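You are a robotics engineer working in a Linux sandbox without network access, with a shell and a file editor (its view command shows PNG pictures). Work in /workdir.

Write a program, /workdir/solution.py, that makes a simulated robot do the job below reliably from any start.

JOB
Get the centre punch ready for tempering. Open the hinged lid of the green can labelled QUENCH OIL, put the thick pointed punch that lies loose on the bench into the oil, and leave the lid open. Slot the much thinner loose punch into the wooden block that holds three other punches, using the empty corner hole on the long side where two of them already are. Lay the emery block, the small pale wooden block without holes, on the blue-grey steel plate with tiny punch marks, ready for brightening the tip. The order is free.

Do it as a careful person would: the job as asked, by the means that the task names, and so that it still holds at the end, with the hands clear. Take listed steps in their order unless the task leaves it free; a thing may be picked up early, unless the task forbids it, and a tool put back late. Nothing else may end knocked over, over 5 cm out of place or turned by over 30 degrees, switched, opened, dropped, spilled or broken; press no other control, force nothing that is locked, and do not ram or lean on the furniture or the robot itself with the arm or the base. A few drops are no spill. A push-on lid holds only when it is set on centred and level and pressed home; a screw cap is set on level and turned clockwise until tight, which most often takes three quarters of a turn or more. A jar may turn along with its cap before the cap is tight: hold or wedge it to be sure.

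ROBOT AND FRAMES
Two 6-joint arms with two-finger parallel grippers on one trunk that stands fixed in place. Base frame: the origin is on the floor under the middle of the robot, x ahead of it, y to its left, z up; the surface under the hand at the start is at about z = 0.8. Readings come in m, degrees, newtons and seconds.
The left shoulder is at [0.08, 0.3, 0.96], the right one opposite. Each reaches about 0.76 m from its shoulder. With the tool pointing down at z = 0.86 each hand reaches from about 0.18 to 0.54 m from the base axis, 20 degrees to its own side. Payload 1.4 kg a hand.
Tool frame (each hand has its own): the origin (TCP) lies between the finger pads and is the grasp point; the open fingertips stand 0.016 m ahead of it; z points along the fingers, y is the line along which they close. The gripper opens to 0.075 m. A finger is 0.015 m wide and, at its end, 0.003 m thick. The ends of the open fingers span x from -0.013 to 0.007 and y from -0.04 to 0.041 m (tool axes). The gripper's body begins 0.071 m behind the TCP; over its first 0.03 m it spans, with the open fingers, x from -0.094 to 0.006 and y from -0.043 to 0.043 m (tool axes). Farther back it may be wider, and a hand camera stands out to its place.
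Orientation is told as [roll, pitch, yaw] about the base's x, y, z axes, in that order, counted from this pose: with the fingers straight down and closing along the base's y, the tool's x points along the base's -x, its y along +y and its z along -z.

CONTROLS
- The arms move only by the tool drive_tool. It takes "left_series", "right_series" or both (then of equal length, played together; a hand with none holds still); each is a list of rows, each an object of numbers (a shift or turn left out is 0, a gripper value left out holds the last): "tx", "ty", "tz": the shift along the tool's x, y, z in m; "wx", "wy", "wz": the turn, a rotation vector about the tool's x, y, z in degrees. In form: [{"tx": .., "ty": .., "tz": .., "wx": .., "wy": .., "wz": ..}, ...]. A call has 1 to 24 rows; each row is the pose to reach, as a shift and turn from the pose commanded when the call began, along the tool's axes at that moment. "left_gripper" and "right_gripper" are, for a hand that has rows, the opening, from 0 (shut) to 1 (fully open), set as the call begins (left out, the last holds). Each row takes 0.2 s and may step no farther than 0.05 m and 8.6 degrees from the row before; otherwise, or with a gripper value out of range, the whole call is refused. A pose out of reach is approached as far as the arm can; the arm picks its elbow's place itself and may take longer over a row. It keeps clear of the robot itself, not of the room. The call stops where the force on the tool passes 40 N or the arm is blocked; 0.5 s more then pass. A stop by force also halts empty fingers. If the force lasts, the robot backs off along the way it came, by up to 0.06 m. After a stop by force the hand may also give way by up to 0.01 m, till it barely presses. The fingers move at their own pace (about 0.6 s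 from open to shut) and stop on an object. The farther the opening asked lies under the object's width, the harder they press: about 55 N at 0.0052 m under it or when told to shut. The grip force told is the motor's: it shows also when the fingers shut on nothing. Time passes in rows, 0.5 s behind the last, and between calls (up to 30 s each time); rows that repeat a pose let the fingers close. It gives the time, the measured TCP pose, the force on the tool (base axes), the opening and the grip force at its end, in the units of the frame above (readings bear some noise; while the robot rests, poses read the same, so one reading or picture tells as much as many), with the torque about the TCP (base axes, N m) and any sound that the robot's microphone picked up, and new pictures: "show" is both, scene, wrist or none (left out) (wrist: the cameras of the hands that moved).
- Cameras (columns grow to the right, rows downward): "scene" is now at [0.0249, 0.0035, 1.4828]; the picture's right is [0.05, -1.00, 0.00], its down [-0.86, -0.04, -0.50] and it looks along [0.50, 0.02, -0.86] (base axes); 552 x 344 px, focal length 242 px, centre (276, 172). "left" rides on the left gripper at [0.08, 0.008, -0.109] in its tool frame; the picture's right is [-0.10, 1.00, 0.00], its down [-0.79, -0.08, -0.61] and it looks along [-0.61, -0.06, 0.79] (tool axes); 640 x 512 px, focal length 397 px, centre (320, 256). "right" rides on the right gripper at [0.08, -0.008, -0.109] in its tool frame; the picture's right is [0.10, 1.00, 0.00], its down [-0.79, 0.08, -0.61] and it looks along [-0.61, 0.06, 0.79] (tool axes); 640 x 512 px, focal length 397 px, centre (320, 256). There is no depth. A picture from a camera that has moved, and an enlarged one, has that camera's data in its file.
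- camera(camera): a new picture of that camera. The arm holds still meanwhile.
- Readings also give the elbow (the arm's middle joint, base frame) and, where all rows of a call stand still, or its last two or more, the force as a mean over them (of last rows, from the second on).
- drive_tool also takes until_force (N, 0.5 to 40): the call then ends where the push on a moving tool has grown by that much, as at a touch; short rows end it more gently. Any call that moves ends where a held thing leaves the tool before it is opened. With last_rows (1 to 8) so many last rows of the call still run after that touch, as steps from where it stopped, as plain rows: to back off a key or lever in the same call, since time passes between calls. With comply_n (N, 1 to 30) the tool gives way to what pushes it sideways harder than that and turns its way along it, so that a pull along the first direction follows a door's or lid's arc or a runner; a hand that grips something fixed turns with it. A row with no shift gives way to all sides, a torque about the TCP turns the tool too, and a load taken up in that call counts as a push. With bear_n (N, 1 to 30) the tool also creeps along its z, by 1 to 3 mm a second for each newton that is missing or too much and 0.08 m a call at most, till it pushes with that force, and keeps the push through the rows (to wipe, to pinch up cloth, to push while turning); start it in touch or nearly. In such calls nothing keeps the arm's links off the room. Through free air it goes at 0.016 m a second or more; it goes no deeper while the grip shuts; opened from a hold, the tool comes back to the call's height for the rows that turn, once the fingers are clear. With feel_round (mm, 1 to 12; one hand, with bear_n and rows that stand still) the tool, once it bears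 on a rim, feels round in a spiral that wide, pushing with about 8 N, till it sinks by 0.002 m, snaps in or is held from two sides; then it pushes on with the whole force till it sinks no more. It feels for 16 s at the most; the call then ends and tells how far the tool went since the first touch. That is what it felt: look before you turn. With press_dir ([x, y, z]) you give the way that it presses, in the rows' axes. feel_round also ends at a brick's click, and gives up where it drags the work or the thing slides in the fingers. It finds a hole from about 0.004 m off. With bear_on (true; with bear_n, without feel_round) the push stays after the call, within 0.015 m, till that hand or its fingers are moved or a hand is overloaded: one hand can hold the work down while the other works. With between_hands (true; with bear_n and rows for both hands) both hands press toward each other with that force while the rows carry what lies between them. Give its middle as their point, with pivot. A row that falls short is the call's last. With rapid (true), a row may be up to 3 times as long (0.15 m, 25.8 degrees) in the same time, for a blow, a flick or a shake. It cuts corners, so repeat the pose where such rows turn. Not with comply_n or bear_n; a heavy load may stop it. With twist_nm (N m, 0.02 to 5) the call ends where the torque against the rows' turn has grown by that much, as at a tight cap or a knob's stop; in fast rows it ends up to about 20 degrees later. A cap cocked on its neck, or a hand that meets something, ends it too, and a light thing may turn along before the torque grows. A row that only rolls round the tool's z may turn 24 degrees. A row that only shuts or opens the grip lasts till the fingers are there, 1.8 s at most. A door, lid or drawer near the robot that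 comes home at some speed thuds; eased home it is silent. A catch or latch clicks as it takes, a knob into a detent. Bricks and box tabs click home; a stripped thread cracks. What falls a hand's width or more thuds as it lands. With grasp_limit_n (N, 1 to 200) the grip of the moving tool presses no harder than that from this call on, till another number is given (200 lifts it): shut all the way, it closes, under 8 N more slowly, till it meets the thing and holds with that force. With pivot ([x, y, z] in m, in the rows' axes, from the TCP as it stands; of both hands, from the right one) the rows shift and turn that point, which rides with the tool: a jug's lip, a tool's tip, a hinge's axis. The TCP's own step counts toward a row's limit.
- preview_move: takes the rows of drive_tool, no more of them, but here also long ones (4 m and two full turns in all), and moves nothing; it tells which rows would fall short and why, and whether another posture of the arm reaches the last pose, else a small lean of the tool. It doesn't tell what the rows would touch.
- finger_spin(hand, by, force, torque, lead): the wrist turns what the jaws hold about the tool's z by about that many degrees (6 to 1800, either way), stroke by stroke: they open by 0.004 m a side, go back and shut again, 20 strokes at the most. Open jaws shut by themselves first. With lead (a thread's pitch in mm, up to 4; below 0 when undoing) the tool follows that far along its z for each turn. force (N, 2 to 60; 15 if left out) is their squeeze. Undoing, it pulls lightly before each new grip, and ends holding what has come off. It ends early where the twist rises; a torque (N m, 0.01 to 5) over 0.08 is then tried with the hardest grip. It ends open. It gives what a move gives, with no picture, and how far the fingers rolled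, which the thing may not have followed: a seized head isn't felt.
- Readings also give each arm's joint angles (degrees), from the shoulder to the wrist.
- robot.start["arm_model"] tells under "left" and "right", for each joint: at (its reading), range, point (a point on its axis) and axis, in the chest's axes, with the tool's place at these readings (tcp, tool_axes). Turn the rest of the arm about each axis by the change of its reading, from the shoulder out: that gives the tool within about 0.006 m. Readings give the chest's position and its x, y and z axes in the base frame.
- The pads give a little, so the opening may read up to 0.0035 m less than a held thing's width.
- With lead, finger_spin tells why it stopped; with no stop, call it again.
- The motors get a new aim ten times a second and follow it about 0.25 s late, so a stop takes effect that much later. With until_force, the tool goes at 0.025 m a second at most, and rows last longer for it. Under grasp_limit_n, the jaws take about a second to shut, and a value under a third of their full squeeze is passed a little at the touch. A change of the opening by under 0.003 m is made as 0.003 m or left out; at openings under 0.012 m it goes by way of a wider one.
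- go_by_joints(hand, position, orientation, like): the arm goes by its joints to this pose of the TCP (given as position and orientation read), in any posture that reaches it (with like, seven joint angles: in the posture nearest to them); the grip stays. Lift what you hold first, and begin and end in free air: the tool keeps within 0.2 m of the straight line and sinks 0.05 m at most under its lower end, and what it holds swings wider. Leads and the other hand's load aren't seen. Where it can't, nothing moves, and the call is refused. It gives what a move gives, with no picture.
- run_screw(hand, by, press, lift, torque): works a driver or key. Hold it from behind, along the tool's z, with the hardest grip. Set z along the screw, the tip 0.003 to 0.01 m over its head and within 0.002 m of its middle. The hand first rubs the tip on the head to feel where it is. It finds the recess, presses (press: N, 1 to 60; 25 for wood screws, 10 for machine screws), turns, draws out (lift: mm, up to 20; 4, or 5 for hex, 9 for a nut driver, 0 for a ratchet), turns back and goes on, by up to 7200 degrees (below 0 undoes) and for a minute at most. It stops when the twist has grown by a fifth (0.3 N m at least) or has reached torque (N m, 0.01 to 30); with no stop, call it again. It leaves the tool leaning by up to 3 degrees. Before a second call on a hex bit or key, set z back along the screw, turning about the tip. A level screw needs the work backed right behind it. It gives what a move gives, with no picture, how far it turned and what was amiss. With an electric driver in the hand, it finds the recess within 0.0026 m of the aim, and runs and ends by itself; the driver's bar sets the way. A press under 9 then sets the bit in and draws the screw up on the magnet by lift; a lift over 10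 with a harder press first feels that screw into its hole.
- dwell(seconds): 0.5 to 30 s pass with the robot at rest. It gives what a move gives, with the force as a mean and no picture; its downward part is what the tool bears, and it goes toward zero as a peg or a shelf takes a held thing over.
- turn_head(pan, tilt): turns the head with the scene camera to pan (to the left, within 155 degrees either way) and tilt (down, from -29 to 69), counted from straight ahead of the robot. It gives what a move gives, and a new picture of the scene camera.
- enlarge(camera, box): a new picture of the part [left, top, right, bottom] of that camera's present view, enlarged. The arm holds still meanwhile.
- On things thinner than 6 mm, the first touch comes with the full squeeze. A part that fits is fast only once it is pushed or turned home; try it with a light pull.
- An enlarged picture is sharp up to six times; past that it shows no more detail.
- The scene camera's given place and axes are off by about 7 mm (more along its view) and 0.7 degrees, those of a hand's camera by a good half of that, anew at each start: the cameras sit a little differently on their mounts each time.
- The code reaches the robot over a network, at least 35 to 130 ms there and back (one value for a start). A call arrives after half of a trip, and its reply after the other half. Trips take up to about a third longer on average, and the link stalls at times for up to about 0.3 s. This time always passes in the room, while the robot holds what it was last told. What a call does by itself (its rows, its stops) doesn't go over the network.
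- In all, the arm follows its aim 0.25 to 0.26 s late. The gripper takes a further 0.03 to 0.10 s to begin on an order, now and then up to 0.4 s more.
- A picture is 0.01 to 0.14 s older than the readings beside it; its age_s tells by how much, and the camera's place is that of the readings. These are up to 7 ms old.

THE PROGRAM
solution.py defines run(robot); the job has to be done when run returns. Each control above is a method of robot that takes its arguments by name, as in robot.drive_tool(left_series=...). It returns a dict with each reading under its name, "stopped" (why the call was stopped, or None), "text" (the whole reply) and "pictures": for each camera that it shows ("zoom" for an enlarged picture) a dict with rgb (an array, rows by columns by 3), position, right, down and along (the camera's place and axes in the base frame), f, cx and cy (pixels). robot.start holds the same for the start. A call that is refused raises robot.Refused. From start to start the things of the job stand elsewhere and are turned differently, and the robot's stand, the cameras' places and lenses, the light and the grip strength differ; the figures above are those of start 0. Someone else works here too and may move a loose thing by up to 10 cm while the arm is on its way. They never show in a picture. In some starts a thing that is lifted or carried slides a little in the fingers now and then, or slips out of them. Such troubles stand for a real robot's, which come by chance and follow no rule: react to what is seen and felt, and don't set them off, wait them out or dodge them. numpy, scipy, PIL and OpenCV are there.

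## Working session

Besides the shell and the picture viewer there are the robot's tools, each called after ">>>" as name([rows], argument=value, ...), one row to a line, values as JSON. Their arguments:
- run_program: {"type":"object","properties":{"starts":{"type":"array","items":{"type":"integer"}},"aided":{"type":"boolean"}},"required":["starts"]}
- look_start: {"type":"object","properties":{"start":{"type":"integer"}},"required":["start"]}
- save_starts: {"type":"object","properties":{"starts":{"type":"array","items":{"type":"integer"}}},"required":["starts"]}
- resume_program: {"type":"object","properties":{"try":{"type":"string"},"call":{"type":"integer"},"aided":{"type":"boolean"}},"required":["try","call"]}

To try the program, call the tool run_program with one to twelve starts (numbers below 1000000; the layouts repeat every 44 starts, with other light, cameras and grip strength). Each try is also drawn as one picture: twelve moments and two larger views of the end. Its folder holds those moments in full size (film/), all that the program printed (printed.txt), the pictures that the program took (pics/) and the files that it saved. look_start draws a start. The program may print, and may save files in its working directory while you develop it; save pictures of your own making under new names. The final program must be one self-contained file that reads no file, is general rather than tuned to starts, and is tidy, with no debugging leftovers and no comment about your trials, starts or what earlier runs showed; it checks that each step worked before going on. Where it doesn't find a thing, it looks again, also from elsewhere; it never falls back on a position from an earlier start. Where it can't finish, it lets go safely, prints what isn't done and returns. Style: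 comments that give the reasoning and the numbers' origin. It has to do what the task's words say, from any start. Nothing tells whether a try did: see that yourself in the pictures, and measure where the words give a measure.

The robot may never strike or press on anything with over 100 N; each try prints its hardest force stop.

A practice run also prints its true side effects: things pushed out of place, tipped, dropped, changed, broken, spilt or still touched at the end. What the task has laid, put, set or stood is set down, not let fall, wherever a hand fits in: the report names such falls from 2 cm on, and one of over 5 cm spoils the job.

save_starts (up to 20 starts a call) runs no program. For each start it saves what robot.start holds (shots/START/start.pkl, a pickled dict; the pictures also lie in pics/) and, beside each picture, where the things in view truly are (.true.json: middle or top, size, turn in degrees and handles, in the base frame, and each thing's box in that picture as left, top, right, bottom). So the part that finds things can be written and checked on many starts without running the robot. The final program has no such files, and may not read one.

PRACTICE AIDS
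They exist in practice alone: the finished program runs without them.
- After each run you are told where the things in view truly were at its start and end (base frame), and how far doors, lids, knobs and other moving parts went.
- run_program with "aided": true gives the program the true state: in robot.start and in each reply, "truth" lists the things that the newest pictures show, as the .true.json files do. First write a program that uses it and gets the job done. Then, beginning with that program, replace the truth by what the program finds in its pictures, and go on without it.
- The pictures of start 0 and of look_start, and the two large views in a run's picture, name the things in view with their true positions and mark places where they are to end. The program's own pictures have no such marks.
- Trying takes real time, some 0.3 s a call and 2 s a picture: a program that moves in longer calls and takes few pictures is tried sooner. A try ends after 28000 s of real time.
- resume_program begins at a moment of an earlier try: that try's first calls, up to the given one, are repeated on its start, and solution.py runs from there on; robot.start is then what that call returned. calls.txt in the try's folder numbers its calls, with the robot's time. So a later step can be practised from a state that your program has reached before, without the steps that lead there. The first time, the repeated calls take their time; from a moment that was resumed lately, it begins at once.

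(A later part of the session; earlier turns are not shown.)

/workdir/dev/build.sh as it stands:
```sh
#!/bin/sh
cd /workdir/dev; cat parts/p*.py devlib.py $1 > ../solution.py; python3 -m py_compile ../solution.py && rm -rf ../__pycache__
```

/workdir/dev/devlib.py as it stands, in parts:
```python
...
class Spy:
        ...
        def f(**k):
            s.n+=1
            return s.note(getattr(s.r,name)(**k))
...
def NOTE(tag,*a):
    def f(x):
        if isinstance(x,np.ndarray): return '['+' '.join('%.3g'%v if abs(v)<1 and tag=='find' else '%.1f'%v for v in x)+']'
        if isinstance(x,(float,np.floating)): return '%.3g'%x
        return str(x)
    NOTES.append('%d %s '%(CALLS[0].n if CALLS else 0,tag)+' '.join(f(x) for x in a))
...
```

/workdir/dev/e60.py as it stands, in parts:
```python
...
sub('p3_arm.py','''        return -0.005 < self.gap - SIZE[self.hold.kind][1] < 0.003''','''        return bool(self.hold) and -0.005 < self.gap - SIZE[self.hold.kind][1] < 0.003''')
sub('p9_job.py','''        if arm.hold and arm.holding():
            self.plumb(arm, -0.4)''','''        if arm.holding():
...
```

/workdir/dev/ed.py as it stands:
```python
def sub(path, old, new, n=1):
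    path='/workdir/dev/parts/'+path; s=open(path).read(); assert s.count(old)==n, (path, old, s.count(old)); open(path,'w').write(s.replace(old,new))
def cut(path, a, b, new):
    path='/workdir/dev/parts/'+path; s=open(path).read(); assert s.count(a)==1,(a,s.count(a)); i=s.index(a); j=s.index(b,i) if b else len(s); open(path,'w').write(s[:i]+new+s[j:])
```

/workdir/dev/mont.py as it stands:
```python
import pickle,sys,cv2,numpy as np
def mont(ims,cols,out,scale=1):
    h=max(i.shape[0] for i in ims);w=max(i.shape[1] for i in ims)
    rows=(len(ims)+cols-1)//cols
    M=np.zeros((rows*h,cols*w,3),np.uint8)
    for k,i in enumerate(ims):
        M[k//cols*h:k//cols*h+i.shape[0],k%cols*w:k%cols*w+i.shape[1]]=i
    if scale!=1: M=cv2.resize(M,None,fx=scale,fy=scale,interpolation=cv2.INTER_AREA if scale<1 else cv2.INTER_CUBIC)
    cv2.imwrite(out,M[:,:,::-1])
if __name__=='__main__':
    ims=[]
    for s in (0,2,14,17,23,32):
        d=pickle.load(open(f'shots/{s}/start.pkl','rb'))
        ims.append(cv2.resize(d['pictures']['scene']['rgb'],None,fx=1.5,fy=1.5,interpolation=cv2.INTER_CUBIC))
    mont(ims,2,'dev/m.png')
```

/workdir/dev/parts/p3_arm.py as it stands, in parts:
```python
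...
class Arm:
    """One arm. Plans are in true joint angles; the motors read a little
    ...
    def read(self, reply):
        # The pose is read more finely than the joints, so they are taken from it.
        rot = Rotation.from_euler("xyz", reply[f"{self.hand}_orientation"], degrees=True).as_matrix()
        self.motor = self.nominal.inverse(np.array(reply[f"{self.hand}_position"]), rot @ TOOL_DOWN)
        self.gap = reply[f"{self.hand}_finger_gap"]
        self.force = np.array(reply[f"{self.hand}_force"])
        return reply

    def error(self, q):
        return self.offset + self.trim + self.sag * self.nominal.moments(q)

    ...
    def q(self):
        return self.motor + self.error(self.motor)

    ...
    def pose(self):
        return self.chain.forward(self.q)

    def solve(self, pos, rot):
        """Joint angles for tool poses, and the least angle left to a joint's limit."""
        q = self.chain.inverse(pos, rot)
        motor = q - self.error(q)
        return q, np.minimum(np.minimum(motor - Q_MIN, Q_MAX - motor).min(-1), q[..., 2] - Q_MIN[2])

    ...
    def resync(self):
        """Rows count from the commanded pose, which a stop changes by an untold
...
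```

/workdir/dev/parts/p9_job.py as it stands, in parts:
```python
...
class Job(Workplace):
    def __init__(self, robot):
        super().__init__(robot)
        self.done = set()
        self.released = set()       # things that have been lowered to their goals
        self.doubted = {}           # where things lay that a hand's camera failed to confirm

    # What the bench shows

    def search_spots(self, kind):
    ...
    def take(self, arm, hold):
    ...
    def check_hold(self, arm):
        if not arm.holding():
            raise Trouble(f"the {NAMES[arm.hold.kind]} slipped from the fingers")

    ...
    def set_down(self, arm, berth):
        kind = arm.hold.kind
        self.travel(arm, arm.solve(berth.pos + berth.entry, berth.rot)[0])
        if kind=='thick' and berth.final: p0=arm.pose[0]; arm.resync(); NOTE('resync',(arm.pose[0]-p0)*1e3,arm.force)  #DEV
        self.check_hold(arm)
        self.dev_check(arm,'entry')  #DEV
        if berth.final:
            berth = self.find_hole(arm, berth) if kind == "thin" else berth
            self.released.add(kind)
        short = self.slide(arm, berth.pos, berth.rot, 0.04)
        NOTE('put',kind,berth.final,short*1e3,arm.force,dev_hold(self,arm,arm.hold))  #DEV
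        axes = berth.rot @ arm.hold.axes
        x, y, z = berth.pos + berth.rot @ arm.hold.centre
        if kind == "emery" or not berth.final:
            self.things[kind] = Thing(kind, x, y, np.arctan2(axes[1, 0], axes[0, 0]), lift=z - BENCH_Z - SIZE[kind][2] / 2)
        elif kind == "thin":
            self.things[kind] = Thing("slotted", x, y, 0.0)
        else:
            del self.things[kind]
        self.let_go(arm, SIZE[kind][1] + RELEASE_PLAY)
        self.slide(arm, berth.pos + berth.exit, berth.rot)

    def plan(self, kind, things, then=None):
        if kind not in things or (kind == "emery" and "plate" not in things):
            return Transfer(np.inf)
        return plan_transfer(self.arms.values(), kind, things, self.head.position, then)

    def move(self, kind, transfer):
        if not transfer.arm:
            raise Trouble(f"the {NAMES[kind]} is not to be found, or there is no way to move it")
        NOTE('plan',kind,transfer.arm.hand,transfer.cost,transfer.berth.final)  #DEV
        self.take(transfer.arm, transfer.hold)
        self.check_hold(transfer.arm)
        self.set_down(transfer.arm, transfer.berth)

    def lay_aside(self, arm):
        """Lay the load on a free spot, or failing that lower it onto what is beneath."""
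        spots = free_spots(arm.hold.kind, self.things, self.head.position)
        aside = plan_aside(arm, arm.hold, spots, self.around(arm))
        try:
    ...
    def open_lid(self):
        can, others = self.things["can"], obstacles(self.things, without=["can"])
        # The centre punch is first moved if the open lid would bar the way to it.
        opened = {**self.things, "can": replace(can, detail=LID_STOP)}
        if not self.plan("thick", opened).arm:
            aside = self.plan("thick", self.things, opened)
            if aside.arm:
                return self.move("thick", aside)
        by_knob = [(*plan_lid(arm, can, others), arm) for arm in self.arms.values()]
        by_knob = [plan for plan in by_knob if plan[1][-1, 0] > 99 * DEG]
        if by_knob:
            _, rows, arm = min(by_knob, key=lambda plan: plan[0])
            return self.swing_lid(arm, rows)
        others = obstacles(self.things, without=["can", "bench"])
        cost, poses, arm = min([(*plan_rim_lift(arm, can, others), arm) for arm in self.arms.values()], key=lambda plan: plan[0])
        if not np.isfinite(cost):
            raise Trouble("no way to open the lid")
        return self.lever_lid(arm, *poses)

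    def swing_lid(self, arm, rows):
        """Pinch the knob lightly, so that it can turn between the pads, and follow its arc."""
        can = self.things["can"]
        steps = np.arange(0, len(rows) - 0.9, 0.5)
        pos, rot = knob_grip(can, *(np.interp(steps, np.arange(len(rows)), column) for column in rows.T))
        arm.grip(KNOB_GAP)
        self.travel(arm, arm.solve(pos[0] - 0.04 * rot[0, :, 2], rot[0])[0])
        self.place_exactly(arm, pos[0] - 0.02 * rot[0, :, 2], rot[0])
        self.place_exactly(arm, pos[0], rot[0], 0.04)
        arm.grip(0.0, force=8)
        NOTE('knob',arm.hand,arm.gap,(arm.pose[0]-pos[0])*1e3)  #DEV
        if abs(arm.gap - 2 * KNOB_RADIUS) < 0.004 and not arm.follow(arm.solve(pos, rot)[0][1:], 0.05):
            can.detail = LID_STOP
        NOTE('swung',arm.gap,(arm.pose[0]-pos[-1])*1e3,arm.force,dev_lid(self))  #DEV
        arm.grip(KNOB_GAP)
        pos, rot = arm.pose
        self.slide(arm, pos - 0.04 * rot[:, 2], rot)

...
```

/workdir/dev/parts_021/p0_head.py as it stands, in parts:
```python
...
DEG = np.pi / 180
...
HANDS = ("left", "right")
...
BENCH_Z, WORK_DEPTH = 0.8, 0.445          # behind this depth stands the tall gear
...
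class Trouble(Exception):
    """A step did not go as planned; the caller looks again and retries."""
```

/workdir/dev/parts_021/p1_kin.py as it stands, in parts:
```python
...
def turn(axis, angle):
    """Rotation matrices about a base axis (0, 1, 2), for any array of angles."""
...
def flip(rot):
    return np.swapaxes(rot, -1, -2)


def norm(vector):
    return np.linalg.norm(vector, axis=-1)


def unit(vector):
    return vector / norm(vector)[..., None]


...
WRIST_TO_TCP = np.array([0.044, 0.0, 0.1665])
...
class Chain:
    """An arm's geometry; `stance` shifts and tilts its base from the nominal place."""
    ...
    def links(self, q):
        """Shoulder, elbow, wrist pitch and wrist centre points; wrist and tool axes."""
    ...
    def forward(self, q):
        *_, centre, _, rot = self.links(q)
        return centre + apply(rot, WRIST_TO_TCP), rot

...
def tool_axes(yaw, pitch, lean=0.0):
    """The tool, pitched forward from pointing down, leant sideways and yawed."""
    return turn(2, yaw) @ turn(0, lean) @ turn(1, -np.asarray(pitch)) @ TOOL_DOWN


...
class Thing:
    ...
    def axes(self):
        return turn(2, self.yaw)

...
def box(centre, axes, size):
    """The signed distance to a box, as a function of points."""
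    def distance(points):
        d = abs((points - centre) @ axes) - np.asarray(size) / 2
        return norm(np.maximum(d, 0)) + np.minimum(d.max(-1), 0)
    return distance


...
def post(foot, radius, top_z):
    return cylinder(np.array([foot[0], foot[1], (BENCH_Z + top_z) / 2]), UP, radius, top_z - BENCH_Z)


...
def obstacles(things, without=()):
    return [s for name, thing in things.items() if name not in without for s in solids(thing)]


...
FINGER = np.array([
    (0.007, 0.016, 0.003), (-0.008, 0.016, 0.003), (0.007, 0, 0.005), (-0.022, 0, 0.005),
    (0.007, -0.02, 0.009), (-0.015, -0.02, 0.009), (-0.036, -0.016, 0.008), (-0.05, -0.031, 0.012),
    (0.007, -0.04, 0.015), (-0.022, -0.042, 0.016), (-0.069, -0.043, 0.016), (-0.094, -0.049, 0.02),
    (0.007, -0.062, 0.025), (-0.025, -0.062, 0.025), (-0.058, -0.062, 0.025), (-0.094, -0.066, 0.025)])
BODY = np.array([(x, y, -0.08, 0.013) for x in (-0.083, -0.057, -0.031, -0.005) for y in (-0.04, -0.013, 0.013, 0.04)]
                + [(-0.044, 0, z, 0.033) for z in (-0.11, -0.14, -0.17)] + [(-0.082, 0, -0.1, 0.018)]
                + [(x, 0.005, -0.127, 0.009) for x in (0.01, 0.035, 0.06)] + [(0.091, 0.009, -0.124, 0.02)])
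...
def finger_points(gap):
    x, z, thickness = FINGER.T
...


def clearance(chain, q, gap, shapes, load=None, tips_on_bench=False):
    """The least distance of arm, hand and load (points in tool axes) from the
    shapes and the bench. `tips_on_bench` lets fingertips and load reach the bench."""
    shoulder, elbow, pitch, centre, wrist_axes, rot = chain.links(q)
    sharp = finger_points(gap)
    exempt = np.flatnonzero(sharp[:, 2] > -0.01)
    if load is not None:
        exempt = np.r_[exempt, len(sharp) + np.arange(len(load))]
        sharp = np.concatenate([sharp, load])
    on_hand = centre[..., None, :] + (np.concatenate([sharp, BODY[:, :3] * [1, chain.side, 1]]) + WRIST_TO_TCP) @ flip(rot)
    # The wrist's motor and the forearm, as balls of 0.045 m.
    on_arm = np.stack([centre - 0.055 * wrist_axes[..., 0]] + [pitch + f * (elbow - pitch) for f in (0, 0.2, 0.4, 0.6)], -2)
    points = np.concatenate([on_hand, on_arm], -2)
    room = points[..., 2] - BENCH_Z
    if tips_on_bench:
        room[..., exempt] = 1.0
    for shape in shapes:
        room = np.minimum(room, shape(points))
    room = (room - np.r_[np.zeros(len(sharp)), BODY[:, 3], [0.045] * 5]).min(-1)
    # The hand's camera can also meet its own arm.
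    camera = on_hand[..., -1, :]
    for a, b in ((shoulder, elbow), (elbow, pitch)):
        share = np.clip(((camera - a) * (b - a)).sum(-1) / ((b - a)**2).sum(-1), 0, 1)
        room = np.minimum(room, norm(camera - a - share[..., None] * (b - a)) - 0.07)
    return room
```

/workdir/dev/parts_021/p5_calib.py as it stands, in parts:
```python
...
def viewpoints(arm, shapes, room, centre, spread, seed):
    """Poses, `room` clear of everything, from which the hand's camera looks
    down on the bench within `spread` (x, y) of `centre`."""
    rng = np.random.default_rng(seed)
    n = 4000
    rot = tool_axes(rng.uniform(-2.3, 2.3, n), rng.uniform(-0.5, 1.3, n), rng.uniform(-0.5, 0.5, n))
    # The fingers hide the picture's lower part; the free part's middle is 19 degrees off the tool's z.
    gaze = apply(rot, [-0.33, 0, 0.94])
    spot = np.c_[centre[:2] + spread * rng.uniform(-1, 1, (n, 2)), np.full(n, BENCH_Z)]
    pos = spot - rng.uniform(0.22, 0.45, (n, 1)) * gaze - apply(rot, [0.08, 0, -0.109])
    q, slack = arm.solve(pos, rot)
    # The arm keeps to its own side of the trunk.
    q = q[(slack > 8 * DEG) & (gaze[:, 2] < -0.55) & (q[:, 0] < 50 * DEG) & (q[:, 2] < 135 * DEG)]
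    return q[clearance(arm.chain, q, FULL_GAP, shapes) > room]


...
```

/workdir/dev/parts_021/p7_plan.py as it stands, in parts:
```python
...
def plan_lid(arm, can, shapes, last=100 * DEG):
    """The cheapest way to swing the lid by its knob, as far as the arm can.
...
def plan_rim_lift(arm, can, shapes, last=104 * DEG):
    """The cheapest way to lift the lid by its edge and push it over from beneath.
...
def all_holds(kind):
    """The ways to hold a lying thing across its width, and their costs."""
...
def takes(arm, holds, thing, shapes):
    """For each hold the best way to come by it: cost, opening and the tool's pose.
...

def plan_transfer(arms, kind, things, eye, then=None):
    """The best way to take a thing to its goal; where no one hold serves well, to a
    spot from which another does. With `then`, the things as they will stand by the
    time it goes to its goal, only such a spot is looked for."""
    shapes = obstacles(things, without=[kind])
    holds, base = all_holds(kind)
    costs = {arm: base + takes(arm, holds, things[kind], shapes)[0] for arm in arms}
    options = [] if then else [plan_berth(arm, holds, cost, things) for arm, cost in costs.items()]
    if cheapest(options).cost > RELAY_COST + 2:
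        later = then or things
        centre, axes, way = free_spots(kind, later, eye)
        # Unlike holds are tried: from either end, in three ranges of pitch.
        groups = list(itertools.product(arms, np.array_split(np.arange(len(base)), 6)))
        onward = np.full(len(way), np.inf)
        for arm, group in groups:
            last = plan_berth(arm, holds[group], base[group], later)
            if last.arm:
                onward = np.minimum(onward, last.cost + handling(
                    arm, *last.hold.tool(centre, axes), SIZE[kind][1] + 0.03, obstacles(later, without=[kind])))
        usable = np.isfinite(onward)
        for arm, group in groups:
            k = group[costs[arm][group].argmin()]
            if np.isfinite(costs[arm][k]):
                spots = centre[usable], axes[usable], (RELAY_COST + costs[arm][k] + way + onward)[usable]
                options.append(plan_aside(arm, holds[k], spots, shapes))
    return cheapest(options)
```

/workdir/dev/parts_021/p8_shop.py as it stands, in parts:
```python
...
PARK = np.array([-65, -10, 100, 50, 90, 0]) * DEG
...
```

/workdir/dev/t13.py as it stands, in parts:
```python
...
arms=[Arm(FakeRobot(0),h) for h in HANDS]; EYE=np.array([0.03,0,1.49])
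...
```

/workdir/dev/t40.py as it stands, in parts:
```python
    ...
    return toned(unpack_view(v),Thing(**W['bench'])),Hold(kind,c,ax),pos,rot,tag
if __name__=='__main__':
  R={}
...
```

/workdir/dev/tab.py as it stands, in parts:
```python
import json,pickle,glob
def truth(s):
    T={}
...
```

View /workdir/runs/022_start42/film.png

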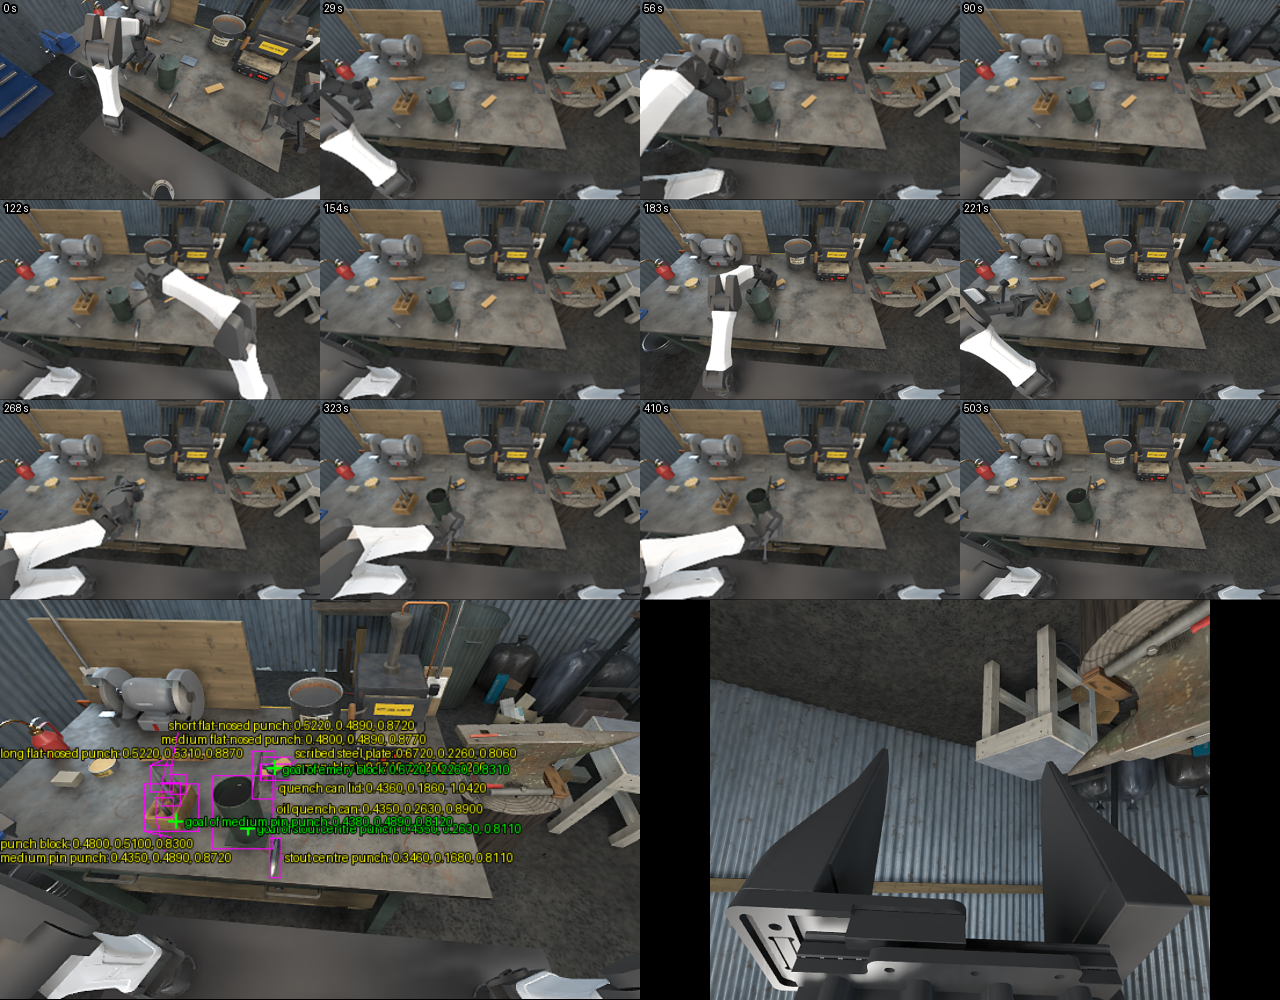

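```bash
cd /workdir/dev && cat > m_body.py <<'E'

def run(robot):
    rng=np.random.default_rng(1); out=[]
    for hand in HANDS:
        arm=Arm(robot,hand); c=arm.nominal; origin,axes=c.forward(arm.aim); n=0
        while n<(330 if hand=='left' else 70):
            rot=tool_axes(rng.uniform(-2.2,2.2),rng.uniform(-0.6,1.7),rng.uniform(-0.5,0.5))
            p=np.array([rng.uniform(0.36,0.55),c.side*rng.uniform(-0.25,0.55),rng.choice([0.81,0.85,rng.uniform(0.81,1.15)])])
            d=unit(np.array([-1,c.side*rng.uniform(-0.7,0.3),rng.uniform(-0.2,0.1)]))
            line=p+np.outer(np.arange(0,0.4,0.01),d); q,slack=arm.solve(line,np.tile(rot,(len(line),1,1)))
            ok=np.logical_and.accumulate((slack>0)&(q[:,0]<75*DEG))
            if ok.sum()<8: continue
            path=np.concatenate([np.linspace(arm.aim,q[0],9)[1:],q[ok][np.linspace(0,ok.sum()-1,15).astype(int)[1:]]])
            pos,r=c.forward(path)
            rows=np.hstack([(pos-origin)@axes,Rotation.from_matrix(axes.T@r).as_rotvec(degrees=True)])
            series=[dict(zip(("tx","ty","tz","wx","wy","wz"),row)) for row in rows.tolist()]
            try: t=robot.preview_move(**{hand+'_series':series})['text']
            except robot.Refused as e: t='REFUSED '+str(e)
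            out.append((hand,path,t)); n+=1
    pickle.dump(out,open('body.pkl','wb'))
    for o in out[:4]: print(o[2][:500])
E
./build.sh m_body.py
```

```text
(no output)
```

>>> run_program(starts=[0], aided=true)

```text
start 0: the program ran to its end; ended at 29 s after 400 calls; force stops 0; side effects: none; picture: runs/023_start0/film.png
truly, at the start (base frame, m): quench can lid middle [0.556, 0.017, 0.986], turned to -0.0 degrees (shut 0.0, open 105.0); stout centre punch middle [0.377, 0.068, 0.811], turned 115.0 degrees; oil quench can middle [0.554, 0.017, 0.89], turned 86.0 degrees; medium pin punch middle [0.359, 0.298, 0.807], turned 58.0 degrees; second punch block hole top [0.488, 0.289, 0.812], turned -90.0 degrees; emery block middle [0.46, -0.255, 0.811], turned 135.0 degrees; scribed steel plate middle [0.699, -0.146, 0.806], turned 81.0 degrees; medium flat-nosed punch middle [0.53, 0.289, 0.877], turned -7.0 degrees; punch block middle [0.53, 0.31, 0.83], turned -90.0 degrees; short flat-nosed punch middle [0.572, 0.289, 0.872], turned -18.0 degrees; long flat-nosed punch middle [0.572, 0.331, 0.887], turned -17.0 degrees; punch drawer middle [0.52, 0.489, 0.692], slid to 0.0 (shut 0.0, open 0.33); abrasives drawer middle [0.52, -0.08, 0.692], slid to 0.0 (shut 0.0, open 0.33); wire brush middle [0.767, 0.409, 0.814], turned -86.0 degrees; forge gas knob middle [0.787, -0.288, 0.835], turned to 0.0 degrees (shut 0.0, open 160.0); rusty steel plate middle [0.76, -0.535, 0.805], turned -2.0 degrees
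truly, at the end (base frame, m): quench can lid middle [0.556, 0.017, 0.986], turned to -0.0 degrees (shut 0.0, open 105.0); stout centre punch middle [0.377, 0.068, 0.811], turned 115.0 degrees; oil quench can middle [0.554, 0.017, 0.89], turned 86.0 degrees; medium pin punch middle [0.359, 0.298, 0.807], turned 58.0 degrees; second punch block hole top [0.488, 0.289, 0.812], turned -90.0 degrees; emery block middle [0.46, -0.255, 0.811], turned 135.0 degrees; scribed steel plate middle [0.699, -0.146, 0.806], turned 81.0 degrees; medium flat-nosed punch middle [0.53, 0.289, 0.877], turned -7.0 degrees; punch block middle [0.53, 0.31, 0.83], turned -90.0 degrees; short flat-nosed punch middle [0.572, 0.289, 0.872], turned -18.0 degrees; long flat-nosed punch middle [0.572, 0.331, 0.887], turned -17.0 degrees; punch drawer middle [0.52, 0.489, 0.692], slid to 0.0 (shut 0.0, open 0.33); abrasives drawer middle [0.52, -0.08, 0.692], slid to 0.0 (shut 0.0, open 0.33); wire brush middle [0.767, 0.409, 0.814], turned -86.0 degrees; forge gas knob middle [0.787, -0.288, 0.835], turned to 0.0 degrees (shut 0.0, open 160.0); rusty steel plate middle [0.76, -0.535, 0.805], turned -2.0 degrees
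truly, parts that move: quench can lid turns from 0 (shut) to 105 (open) degrees: -0 at the start, -0 to -0 on the way, -0 at the end; punch drawer slides from 0 (shut) to 330 (open) mm: 0 at the start, 0 to 0 on the way, 0 at the end; abrasives drawer slides from 0 (shut) to 330 (open) mm: 0 at the start, 0 to 0 on the way, 0 at the end; forge gas knob turns from 0 (shut) to 160 (open) degrees: 0 at the start, 0 to 0 on the way, 0 at the end
left hand would fall short: row 22 (row 22: the arm would meet the robot's body; short by 0.025 m and 0.0 degrees; no clear posture reaches the last pose from here)
left hand would fall short: row 19, 20, 21, 22 (row 19: the arm would meet the robot's body; short by 0.029 m and 0.0 degrees; no clear posture reaches the last pose from here)
left hand would fall short: row 20, 21, 22 (row 20: the arm would meet the robot's body; short by 0.024 m and 0.0 degrees; no clear posture reaches the last pose from here; it does with the tool turned by [-5.0, 14.0, -3.0] degrees about the base axes)
every row is in reach
```

```bash
cd /workdir/dev && cat > t50.py <<'E'
from common import *
import re,collections
D=pickle.load(open('/workdir/runs/023_start0/body.pkl','rb'))
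why=collections.Counter(); FREE=[]; HIT=[]
for hand,path,t in D:
    m=re.search(r'\(row (\d+): ([^;]*);',t)
    why[m.group(2) if m else t[:40]]+=1
    k=int(m.group(1))-1 if m else len(path)
    if t.startswith('REF'): continue
    FREE+=[(hand,q) for q in path[:k]]
    if m and 'body' in m.group(2): HIT.append((hand,path[k],path[k-1]))
print(why,len(FREE),len(HIT))
def parts(hand,q):
    c=Chain(hand); sh,el,pi,ce,wa,rot=c.links(q); s=np.array([1,c.side,1])
    tcp=ce+rot@WRIST_TO_TCP
    P=np.concatenate([finger_points(0.075),BODY[:,:3]*s])@rot.T+tcp
    R=np.r_[np.zeros(len(FINGER)*4),BODY[:,3],[0.045]*5]
    P=np.concatenate([P,[ce-0.055*wa[:,0]],[pi+f*(el-pi) for f in (0,.2,.4,.6)]])
    return P*s,R
if __name__=='__main__':
    im=np.full((900,1500,3),255,np.uint8)
    def xy(p): return int(350-p[1]*600+100),int(50+(0.45-p[0])*1500)
    def xz(p): return int(900+p[0]*1500),int(50+(1.25-p[2])*1500)
    for hand,q in FREE:
        P,R=parts(hand,q); k=(P[:,0]-R).argmin(); p=P[k]-[R[k],0,0]
        cv2.circle(im,xy(p),1,(0,160,0),-1); cv2.circle(im,xz(p),1,(0,160,0),-1)
    for hand,q,_ in HIT:
        P,R=parts(hand,q); k=(P[:,0]-R).argmin(); p=P[k]-[R[k],0,0]
        col=(0,0,255) if k==len(P)-6 else (255,0,0) if k>len(P)-6 else (255,0,255)
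        cv2.circle(im,xy(p),3,col,-1); cv2.circle(im,xz(p),3,col,-1)
    for x in np.arange(0,0.4,0.05):
        cv2.putText(im,'%.2f'%x,(5,xy([x,0,0])[1]),0,0.5,(0,0,0)); cv2.putText(im,'%.2f'%x,(xz([x,0,0])[0],890),0,0.5,(0,0,0))
    for y in np.arange(-0.3,0.7,0.1): cv2.putText(im,'%.1f'%y,(xy([0,y,0])[0],20),0,0.5,(0,0,0))
    for z in np.arange(0.75,1.25,0.05): cv2.putText(im,'%.2f'%z,(800,xz([0,0,z])[1]),0,0.5,(0,0,0))
    cv2.imwrite('/tmp/body.png',im)
E
python3 t50.py
```

```text
Counter({"the arm would meet the robot's body": 244, 'every row is in reach': 152, 'the arm would meet the other arm': 3, "the arm can't take that pose from this posture": 1}) 7778 244
```

View /tmp/body.png

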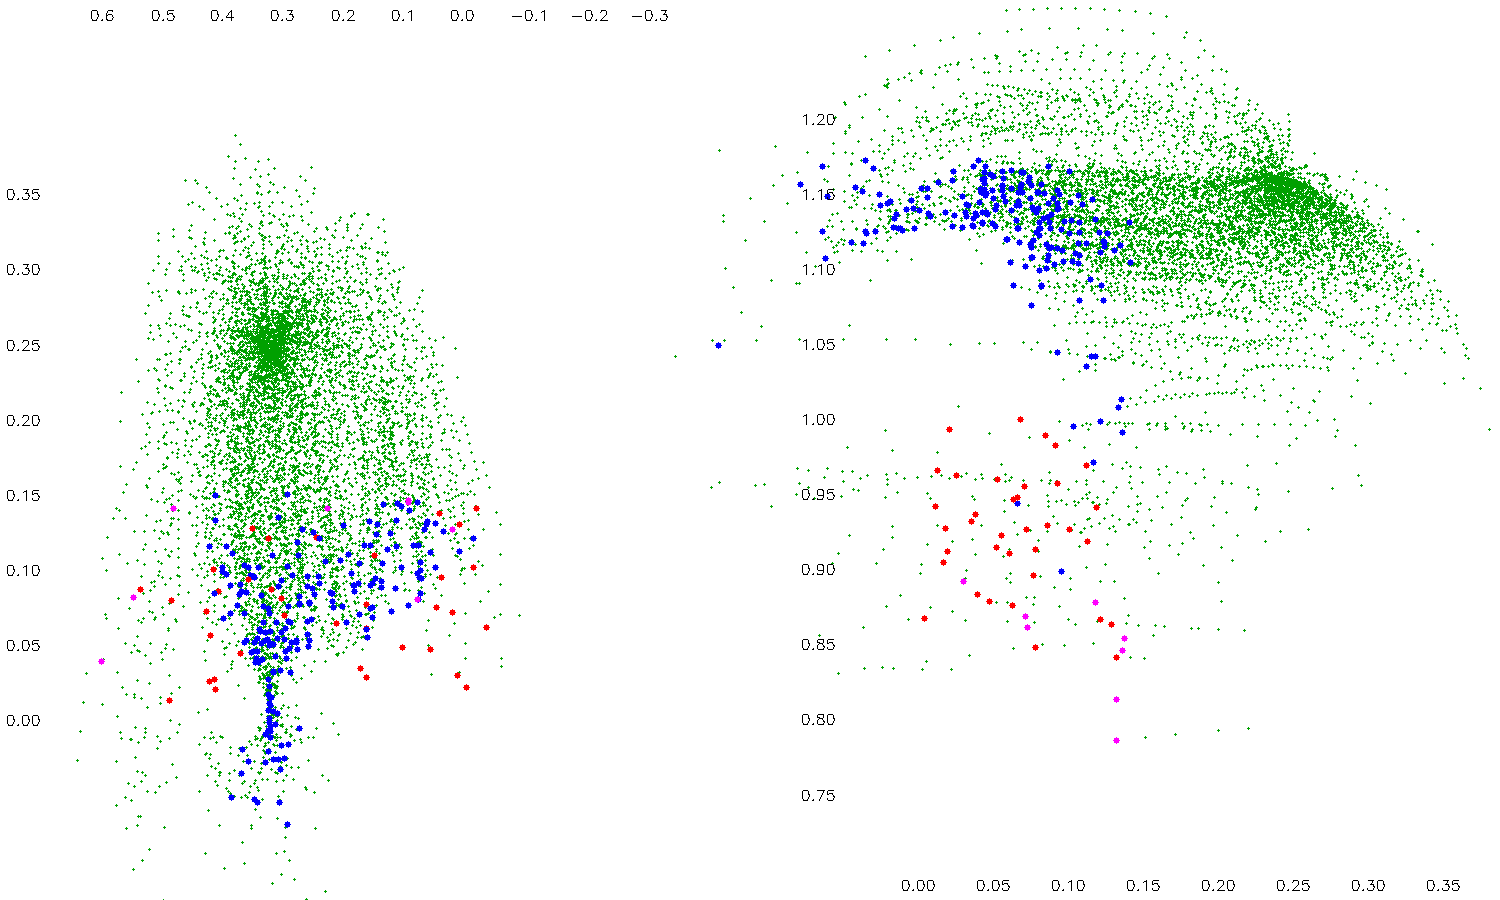

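```bash
cd /workdir/dev && cat > t51.py <<'E'
from t50 import *
from scipy.optimize import minimize
F=[parts(h,q) for h,q in FREE]; H=[parts(h,q) for h,q,_ in HIT]; B=[parts(h,q) for h,_,q in HIT]
R=F[0][1]; F=np.array([f[0] for f in F]); H=np.array([f[0] for f in H]); B=np.array([f[0] for f in B])
F=F[F[:,:,0].min(1)<0.25]
def dist(P,x,all=False):
    d=box(np.array([0,0,x[2]-0.5]),np.eye(3),(2*x[0],2*x[1],1.0))(P)-R
    return d if all else d.min(-1)
def loss(x): return np.logaddexp(0,dist(H,x)/0.005).sum()+np.logaddexp(0,-dist(F,x)/0.005).sum()
r=minimize(loss,[0.14,0.4,0.96],method='Nelder-Mead'); x=r.x; print(x,r.fun)
dh,db,df=dist(H,x),dist(B,x),dist(F,x)
print('hit',np.percentile(dh,[0,10,50,90,95,99,100])*1e3); print('before',np.percentile(db,[0,10,50,90,100])*1e3); print('free',np.sort(df)[[0,3,10,30,100]]*1e3)
for i in np.argsort(-dh)[:14]:
    k=dist(H[i],x,True).argmin(); print(round(dh[i]*1e3),k,len(R),H[i,k],(HIT[i][1]/DEG).round(0))
for i in np.argsort(df)[:10]:
    k=dist(F[i],x,True).argmin(); print('free',round(df[i]*1e3),k,F[i,k])
P,_=parts('left',np.array([38.9,-5,152.2,-2.2,118.5,30.8])*DEG); print('start42',dist(P,x),P[dist(P,x,True).argmin()])
P,_=parts('left',PARK); print('park',dist(P,x))
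E
python3 t51.py
```

```text
Counter({"the arm would meet the robot's body": 244, 'every row is in reach': 152, 'the arm would meet the other arm': 3, "the arm can't take that pose from this posture": 1}) 7778 244
[0.157 0.434 0.859] 394.0367642636303
hit [-41.637 -16.795  -4.404   5.507  24.324  77.     87.928]
before [-24.88   -2.651  12.172  28.833  89.475]
free [-24.88  -19.156  -7.676  -2.856   4.924]
88 48 93 [0.129 0.286 0.947] [ 17. -45. 134.  79.  99. -17.]
87 32 93 [0.171 0.32  0.945] [-19. -50. 136.  85.  66. -66.]
80 0 93 [0.22  0.241 0.908] [  4. -35. 142.  56.  59. -18.]
74 48 93 [0.126 0.269 0.933] [ 46. -52. 139.  76.  92. -56.]
74 49 93 [0.116 0.351 0.933] [ -8. -37. 138.  79. 104. -48.]
73 87 93 [0.117 0.254 0.952] [ 10. -37. 149.  44. 123.  35.]
72 87 93 [0.126 0.324 0.951] [-34. -36. 151.  29.  57.   1.]
44 50 93 [0.201 0.236 0.862] [ -1. -11. 144.  46.  81.  -3.]
29 28 93 [0.179 0.399 0.878] [-21. -13. 153.  27.  88.   8.]
28 48 93 [0.125 0.351 0.887] [-21. -40. 146.  71.  81. -92.]
28 18 93 [0.184 0.293 0.865] [ 14. -20. 147.  48.  90.  19.]
26 24 93 [0.18 0.43 0.87] [-17. -23. 163.  18. 103. -14.]
24 16 93 [0.182 0.373 0.787] [  6.   7. 151.  29. 107.   8.]
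23 28 93 [0.181 0.314 0.847] [ -1.  -2. 153.  30.  66.   5.]
free -25 87 [0.152 0.349 0.762]
free -21 87 [0.156 0.08  0.768]
free -19 87 [0.158 0.048 0.774]
free -19 87 [0.158 0.134 0.771]
free -17 87 [0.161 0.354 0.763]
free -14 87 [0.163 0.056 0.747]
free -12 87 [0.165 0.084 0.768]
free -12 87 [0.165 0.084 0.768]
free -10 87 [0.168 0.046 0.775]
free -9 87 [0.168 0.132 0.771]
start42 -0.01002425517906268 [0.165 0.172 0.865]
park 0.22856880841788726
```

```bash
cd /workdir/dev && cat > t51.py <<'E'
from t50 import *
from scipy.optimize import minimize
F=[parts(h,q) for h,q in FREE]; H=[parts(h,q) for h,q,_ in HIT]; B=[parts(h,q) for h,_,q in HIT]
R=F[0][1]; F=np.array([f[0] for f in F]); H=np.array([f[0] for f in H]); B=np.array([f[0] for f in B])
F=F[F[:,:,0].min(1)<0.25]; F=F[(F[:,:,2]-R).min(1)>0.795]
keep=(H[:,:,2]-R).min(1)>0.795; H=H[keep]; B=B[keep]; HIT=[h for h,k in zip(HIT,keep) if k]; print(len(H))
def dist(P,x,all=False):
    d=np.minimum(box(np.array([0,0,x[2]-0.5]),np.eye(3),(2*x[0],2*x[1],1.0))(P),post([0.06,0.3],x[3],x[4])(P))-R
    return d if all else d.min(-1)
def loss(x): return np.minimum(np.logaddexp(0,dist(H,x)/0.003),8).sum()+np.logaddexp(0,-dist(F,x)/0.003).sum()
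r=minimize(loss,[0.157,0.43,0.86,0.07,0.98],method='Nelder-Mead'); x=r.x; print(x,r.fun)
dh,db,df=dist(H,x),dist(B,x),dist(F,x)
print('hit',np.percentile(dh,[0,10,50,90,95,99,100])*1e3); print('before',np.percentile(db,[0,10,50,90,100])*1e3); print('free',np.sort(df)[[0,3,10,30,100]]*1e3)
for i in np.argsort(-dh)[:24]:
    k=dist(H[i],x,True).argmin(); print(round(dh[i]*1e3),k,len(R),H[i,k],(HIT[i][1]/DEG).round(0))
for i in np.argsort(df)[:6]:
    k=dist(F[i],x,True).argmin(); print('free',round(df[i]*1e3),k,F[i,k])
P,_=parts('left',np.array([38.9,-5,152.2,-2.2,118.5,30.8])*DEG); print('start42',dist(P,x),P[dist(P,x,True).argmin()])
E
python3 t51.py
```

```text
Counter({"the arm would meet the robot's body": 244, 'every row is in reach': 152, 'the arm would meet the other arm': 3, "the arm can't take that pose from this posture": 1}) 7778 244
119
[0.16  0.439 0.856 0.053 0.985] 90.44536464114974
hit [-26.603 -15.331  -4.919   1.992   3.08    4.739   8.03 ]
before [-8.548 -0.272 11.39  22.613 32.079]
free [-9.559 -6.427 -2.525  2.869  9.583]
8 52 93 [0.117 0.278 0.98 ] [ 17. -45. 134.  79.  99. -17.]
5 56 93 [0.164 0.43  0.85 ] [ -36.   -5.  149.   35.   81. -109.]
5 52 93 [0.141 0.444 0.856] [-61. -29. 157.  30.  70. -91.]
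4 58 93 [0.159 0.019 0.861] [ 67.   8. 133.  25. 108. -35.]
3 21 93 [0.163 0.436 0.855] [-46. -10. 148.  32.  98.  59.]
3 23 93 [0.157 0.439 0.859] [-52.   4. 139.  43.  86.  74.]
3 60 93 [ 0.157 -0.083  0.859] [ 62.  30. 121. -20.  59. -17.]
3 56 93 [0.097 0.338 0.988] [ -8. -37. 138.  79. 104. -48.]
3 60 93 [ 0.162 -0.076  0.843] [ 72.  22. 134. -31. 106. -12.]
3 0 93 [0.153 0.315 0.859] [  2.  -1. 138.  60. 101.  51.]
3 56 93 [ 0.162 -0.159  0.852] [ 72.  42.  84.  36. 100.  21.]
2 22 93 [0.155 0.193 0.858] [ 56. -40. 163.  33. 104. -59.]
2 33 93 [0.147 0.226 0.858] [-12.  -1. 146.  57.  67.  68.]
2 48 93 [ 0.138 -0.047  0.858] [72. 24. 99. 46. 84. 50.]
2 24 93 [0.161 0.079 0.857] [ 53.   7. 136.  23.  86.  82.]
2 60 93 [ 0.155 -0.113  0.858] [ 75.  30. 106.  28. 120.  39.]
1 52 93 [0.161 0.439 0.845] [ -32.  -35.  167.   21.   91. -105.]
1 49 93 [0.161 0.305 0.853] [ 46.  -9. 149.  57. 106. -77.]
1 48 93 [0.16  0.163 0.856] [ 29. -14. 144.  43.  61. -59.]
1 27 93 [0.16  0.308 0.856] [ -5. -12. 156.  32.  77. 110.]
0 52 93 [0.158 0.099 0.857] [ 60. -15. 150.  27. 108.  30.]
0 48 93 [0.16  0.091 0.851] [ 57. -26. 153.  18.  78. -46.]
0 31 93 [0.156 0.334 0.856] [-19.  -9. 157.  37.  57.  73.]
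0 87 93 [0.117 0.254 0.952] [ 10. -37. 149.  44. 123.  35.]
free -10 87 [ 0.17  -0.036  0.855]
free -9 87 [0.171 0.305 0.85 ]
free -7 87 [0.171 0.139 0.863]
free -6 87 [0.173 0.412 0.844]
free -6 87 [0.173 0.443 0.841]
free -4 87 [0.176 0.421 0.821]
start42 -0.00939334657372095 [0.165 0.172 0.865]
```

```bash
cd /workdir/dev && cat > e61.py <<'E'
from ed import *
cut('p1_kin.py','def clearance(chain, q, gap',None,'''# The robot refuses to go into this space round its trunk's beam and the arms' bases, as
# preview_move shows. It is widened by 0.007 m, as a command leads the hand by about that.
TRUNK = [box(np.array([0, 0, 0.7]), np.eye(3), (0.334, 0.892, 0.326)),
         post((0.06, 0.3), 0.06, 0.992), post((0.06, -0.3), 0.06, 0.992)]


def balls(chain, q, sharp):
    """Centres and radii of balls that make up the arm's outer end: the sharp
    points (in tool axes), the hand's body, the wrist's motor and the forearm."""
    _, elbow, pitch, centre, wrist_axes, rot = chain.links(q)
    on_hand = centre[..., None, :] + (np.concatenate([sharp, BODY[:, :3] * [1, chain.side, 1]]) + WRIST_TO_TCP) @ flip(rot)
    on_arm = np.stack([centre - 0.055 * wrist_axes[..., 0]] + [pitch + f * (elbow - pitch) for f in (0, 0.2, 0.4, 0.6)], -2)
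    return np.concatenate([on_hand, on_arm], -2), np.r_[np.zeros(len(sharp)), BODY[:, 3], [0.045] * 5]


def clearance(arm, q, gap, shapes, load=None, tips_on_bench=False):
    """The least distance of arm, hand and load (points in tool axes) from the shapes, the
    bench and the robot itself. `tips_on_bench` lets fingertips and load reach the bench."""
    fingers = finger_points(gap)
    sharp = fingers if load is None else np.concatenate([fingers, load])
    points, radii = balls(arm.chain, q, sharp)
    room = points[..., 2] - BENCH_Z
    if tips_on_bench:
        room[..., np.r_[np.flatnonzero(fingers[:, 2] > -0.01), len(fingers):len(sharp)]] = 1.0
    # The trunk is kept clear of both truly and by the robot's own reckoning.
    reckoned = balls(arm.nominal, q - arm.error(q), sharp)[0]
    for shape, at in itertools.chain(itertools.product(shapes, [points]), itertools.product(TRUNK, [points, reckoned])):
        room = np.minimum(room, shape(at))
    room = (room - radii).min(-1)
    # The hand's camera can also meet its own arm.
    camera = points[..., len(sharp) + len(BODY) - 1, :]
    shoulder, elbow, pitch = arm.chain.links(q)[:3]
    for a, b in ((shoulder, elbow), (elbow, pitch)):
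        share = np.clip(((camera - a) * (b - a)).sum(-1) / ((b - a)**2).sum(-1), 0, 1)
        room = np.minimum(room, norm(camera - a - share[..., None] * (b - a)) - 0.07)
    return room


''')
sub('p5_calib.py','clearance(arm.chain,','clearance(arm,')
sub('p7_plan.py','clearance(arm.chain,','clearance(arm,')
sub('p8_shop.py','clearance(arm.chain,','clearance(arm,',3)
# vary the hold after a failure
sub('p7_plan.py','''def plan_transfer(arms, kind, things, eye, then=None):
    """The best way to take a thing to its goal; where no one hold serves well, to a
    spot from which another does. With `then`, the things as they will stand by the
    time it goes to its goal, only such a spot is looked for."""
    shapes = obstacles(things, without=[kind])
    holds, base = all_holds(kind)
    costs = {arm: base + takes(arm, holds, things[kind], shapes)[0] for arm in arms}
''','''def plan_transfer(arms, kind, things, eye, failed, then=None):
    """The best way to take a thing to its goal; where no one hold serves well, to a
    spot from which another does. With `then`, the things as they will stand by the
    time it goes to its goal, only such a spot is looked for. Each transfer that
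    has `failed` counts against the holds like its own."""
    shapes = obstacles(things, without=[kind])
    holds, base = all_holds(kind)
    costs = {arm: base + takes(arm, holds, things[kind], shapes)[0] for arm in arms}
    for transfer in failed:
        if transfer.hold.kind == kind:
            costs[transfer.arm] += 1.5 * (Rotation.from_matrix(holds.axes @ transfer.hold.axes.T).magnitude() < 12 * DEG)
''')
sub('p9_job.py','''self.head.position, then)''','''self.head.position, self.failed, then)''')
sub('p9_job.py','''        self.take(transfer.arm, transfer.hold)
        self.check_hold(transfer.arm)
        self.set_down(transfer.arm, transfer.berth)
''','''        try:
            self.take(transfer.arm, transfer.hold)
            self.check_hold(transfer.arm)
            self.set_down(transfer.arm, transfer.berth)
        except Trouble:
            self.failed.append(transfer)
            raise
''')
sub('p9_job.py','''failed to confirm
''','''failed to confirm
        self.failed = []            # transfers that went wrong
        self.lid_tries = 0
''')
cut('p9_job.py','        by_knob = [(*plan_lid(arm, can, others), arm)','    def swing_lid','''        # By the knob if an arm can swing it all the way, else by the lid's edge.
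        ways = []
        for arm in self.arms.values():
            cost, rows = plan_lid(arm, can, others)
            if rows[-1, 0] > 99 * DEG:
                ways.append((cost, self.swing_lid, arm, [rows]))
            cost, poses = plan_rim_lift(arm, can, obstacles(self.things, without=["can", "bench"]))
            if np.isfinite(cost):
                ways.append((cost + 1000, self.lever_lid, arm, poses))
        if not ways:
            raise Trouble("no way to open the lid")
        # After two failures the next best way gets its turn.
        _, opener, arm, plan = sorted(ways, key=lambda way: way[0])[self.lid_tries // 2 % len(ways)]
        self.lid_tries += 1
        return opener(arm, *plan)

''')
sub('p9_job.py','''        if kind=='thick' and berth.final: p0=arm.pose[0]; arm.resync(); NOTE('resync',(arm.pose[0]-p0)*1e3,arm.force)  #DEV
''','')
E
python3 e61.py && ./build.sh m_job.py && cat t13.py
```

```text
from common import *
from multiprocessing import Pool
arms=[Arm(FakeRobot(0),h) for h in HANDS]; EYE=np.array([0.03,0,1.49])
def shove(W,k,rng):
    while True:
        t=W[k]; d=rng.uniform(0.04,0.1)*heading(rng.uniform(0,7)); n=replace(t,x=t.x+d[0],y=t.y+d[1]); P=np.concatenate(placed(n)); P=np.concatenate([P,(P+n.centre)/2,[n.centre]])
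        if n.x>W['bench'].x+0.03 and min(s(P).min() for s in obstacles(W,[k]))>0.015: W[k]=n; return
def one(s):
    W=layout(s); o=[]; t=time.time(); rng=np.random.default_rng(s); bad=False
    for k in ('emery','thin','thick'):
        if k=='thick': W['can'].detail=LID_STOP
        if s>=44: shove(W,k,rng)
        for leg in range(3):
            T=plan_transfer(arms,k,W,EYE)
            if not T.arm: o.append(k+' NONE (%.2f %.2f %.0f)'%(W[k].x,W[k].y,W[k].yaw/DEG)); bad=True; break
            hold=T.hold; p,r=T.berth.pos,T.berth.rot
            c,gap,_,pk=[x[0] for x in takes(T.arm,hold[None],W[k],obstacles(W,[k]))]
            sk=Rotation.from_matrix(pk@hold.tool(W[k].centre,W[k].axes)[1].T).magnitude()/DEG
            pitch=np.arctan2(-pk[2,0],-pk[2,2])/DEG; A=r@hold.axes; ctr=p+r@hold.centre
            ex={'emery':'sk%3.0f'%(wrap(np.arctan2(A[1,0],A[0,0])-W['plate'].yaw,np.pi)/DEG),'thin':'up' if A[2,0]>0 else 'DOWN','thick':'low %.3f'%(ctr[2]-0.058*abs(A[2,0]))}[k]
            o.append('%s %.1f p%.0f %s%s'%(T.arm.hand[0],T.cost,pitch,ex if T.berth.final else 'RELAY',' skew%.0f'%sk if sk>1 else '')); bad|=T.cost>8 or (sk>1 and s<44)
            if T.berth.final: break
            W[k]=Thing(k,ctr[0],ctr[1],np.arctan2(A[1,0],A[0,0]))
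        o[-1]+=' |'
        if k!='thick': W.pop(k)
    return bad and '%d %s %.0fs'%(s,' '.join(o),time.time()-t)
with Pool(2) as p:
    for l in p.imap(one,list(map(int,sys.argv[1:]))):
        if l: print(l,flush=True)
```

```bash
cd /workdir/dev && python3 - <<'E'
from ed import *
sub('p9_job.py','''                ways.append((cost, self.swing_lid, arm, [rows]))''','''                ways.append(((0, cost), self.swing_lid, arm, [rows]))''')
sub('p9_job.py','''                ways.append((cost + 1000, self.lever_lid, arm, poses))''','''                ways.append(((1, cost), self.lever_lid, arm, poses))''')
s=open('t13.py').read()
s=s.replace("plan_transfer(arms,k,W,EYE)","plan_transfer(arms,k,W,EYE,[])").replace("    for k in ('emery','thin','thick'):\n","    for a in arms: a.offset=rng.normal(0,2.2,6)*DEG\n    for k in ('emery','thin','thick'):\n")
open('t13.py','w').write(s)
E
time python3 t13.py $(seq 0 131)
```

```text
1 r 1.5 p45 sk-30 | r 1.9 p-20 up skew12 | r 2.4 p-0 low 0.920 | 4s
2 r 1.1 p35 sk  0 | r 2.9 p-25 up skew12 | l 4.2 p-10 low 0.920 skew12 | 3s
7 r 1.1 p35 sk  0 | l 1.5 p-20 up skew12 | r 3.3 p-25 low 0.923 | 3s
14 r 9.6 p50 RELAY skew24 l 2.8 p45 sk 70 | l 0.2 p-25 up | l 2.4 p-20 low 0.920 | 3s
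16 r 0.9 p20 sk  0 | l 1.7 p20 up skew12 | r 2.6 p-30 low 0.920 | 4s
17 l 2.6 p45 sk-20 skew12 | l 1.0 p25 up | l 3.1 p-10 low 0.923 | 4s
20 r 0.9 p20 sk  0 | l 2.0 p30 up | l 4.5 p30 low 0.923 skew12 | 4s
21 r 1.1 p40 sk  0 | l 0.7 p25 up | l 3.7 p-15 low 0.920 skew12 | 3s
26 r 3.1 p50 sk-30 skew12 | l 0.5 p35 up | l 4.8 p50 low 0.921 | 2s
30 r 1.7 p45 sk-30 | l 3.0 p-20 up skew24 | l 3.6 p-25 low 0.921 | 5s
31 r 2.9 p45 sk-90 | l 3.7 p-30 up | l 4.9 p-20 low 0.920 skew12 | 2s
32 l 1.6 p45 sk 20 | l 4.4 p-10 up skew12 | l 2.7 p40 low 0.920 | 4s
37 r 1.8 p45 sk 40 | r 3.6 p-20 up skew24 | r 5.2 p-10 low 0.920 skew24 | 9s
70 r 9.8 p45 RELAY skew24 r 1.7 p50 sk-20 | l 0.5 p35 up | l 5.2 p-25 low 0.920 skew24 | 7s
114 emery NONE (0.63 -0.16 -66) | l 0.5 p35 up | l 3.9 p40 low 0.920 | 2s
real	5m34.927s
user	10m45.689s
sys	0m9.293s
```

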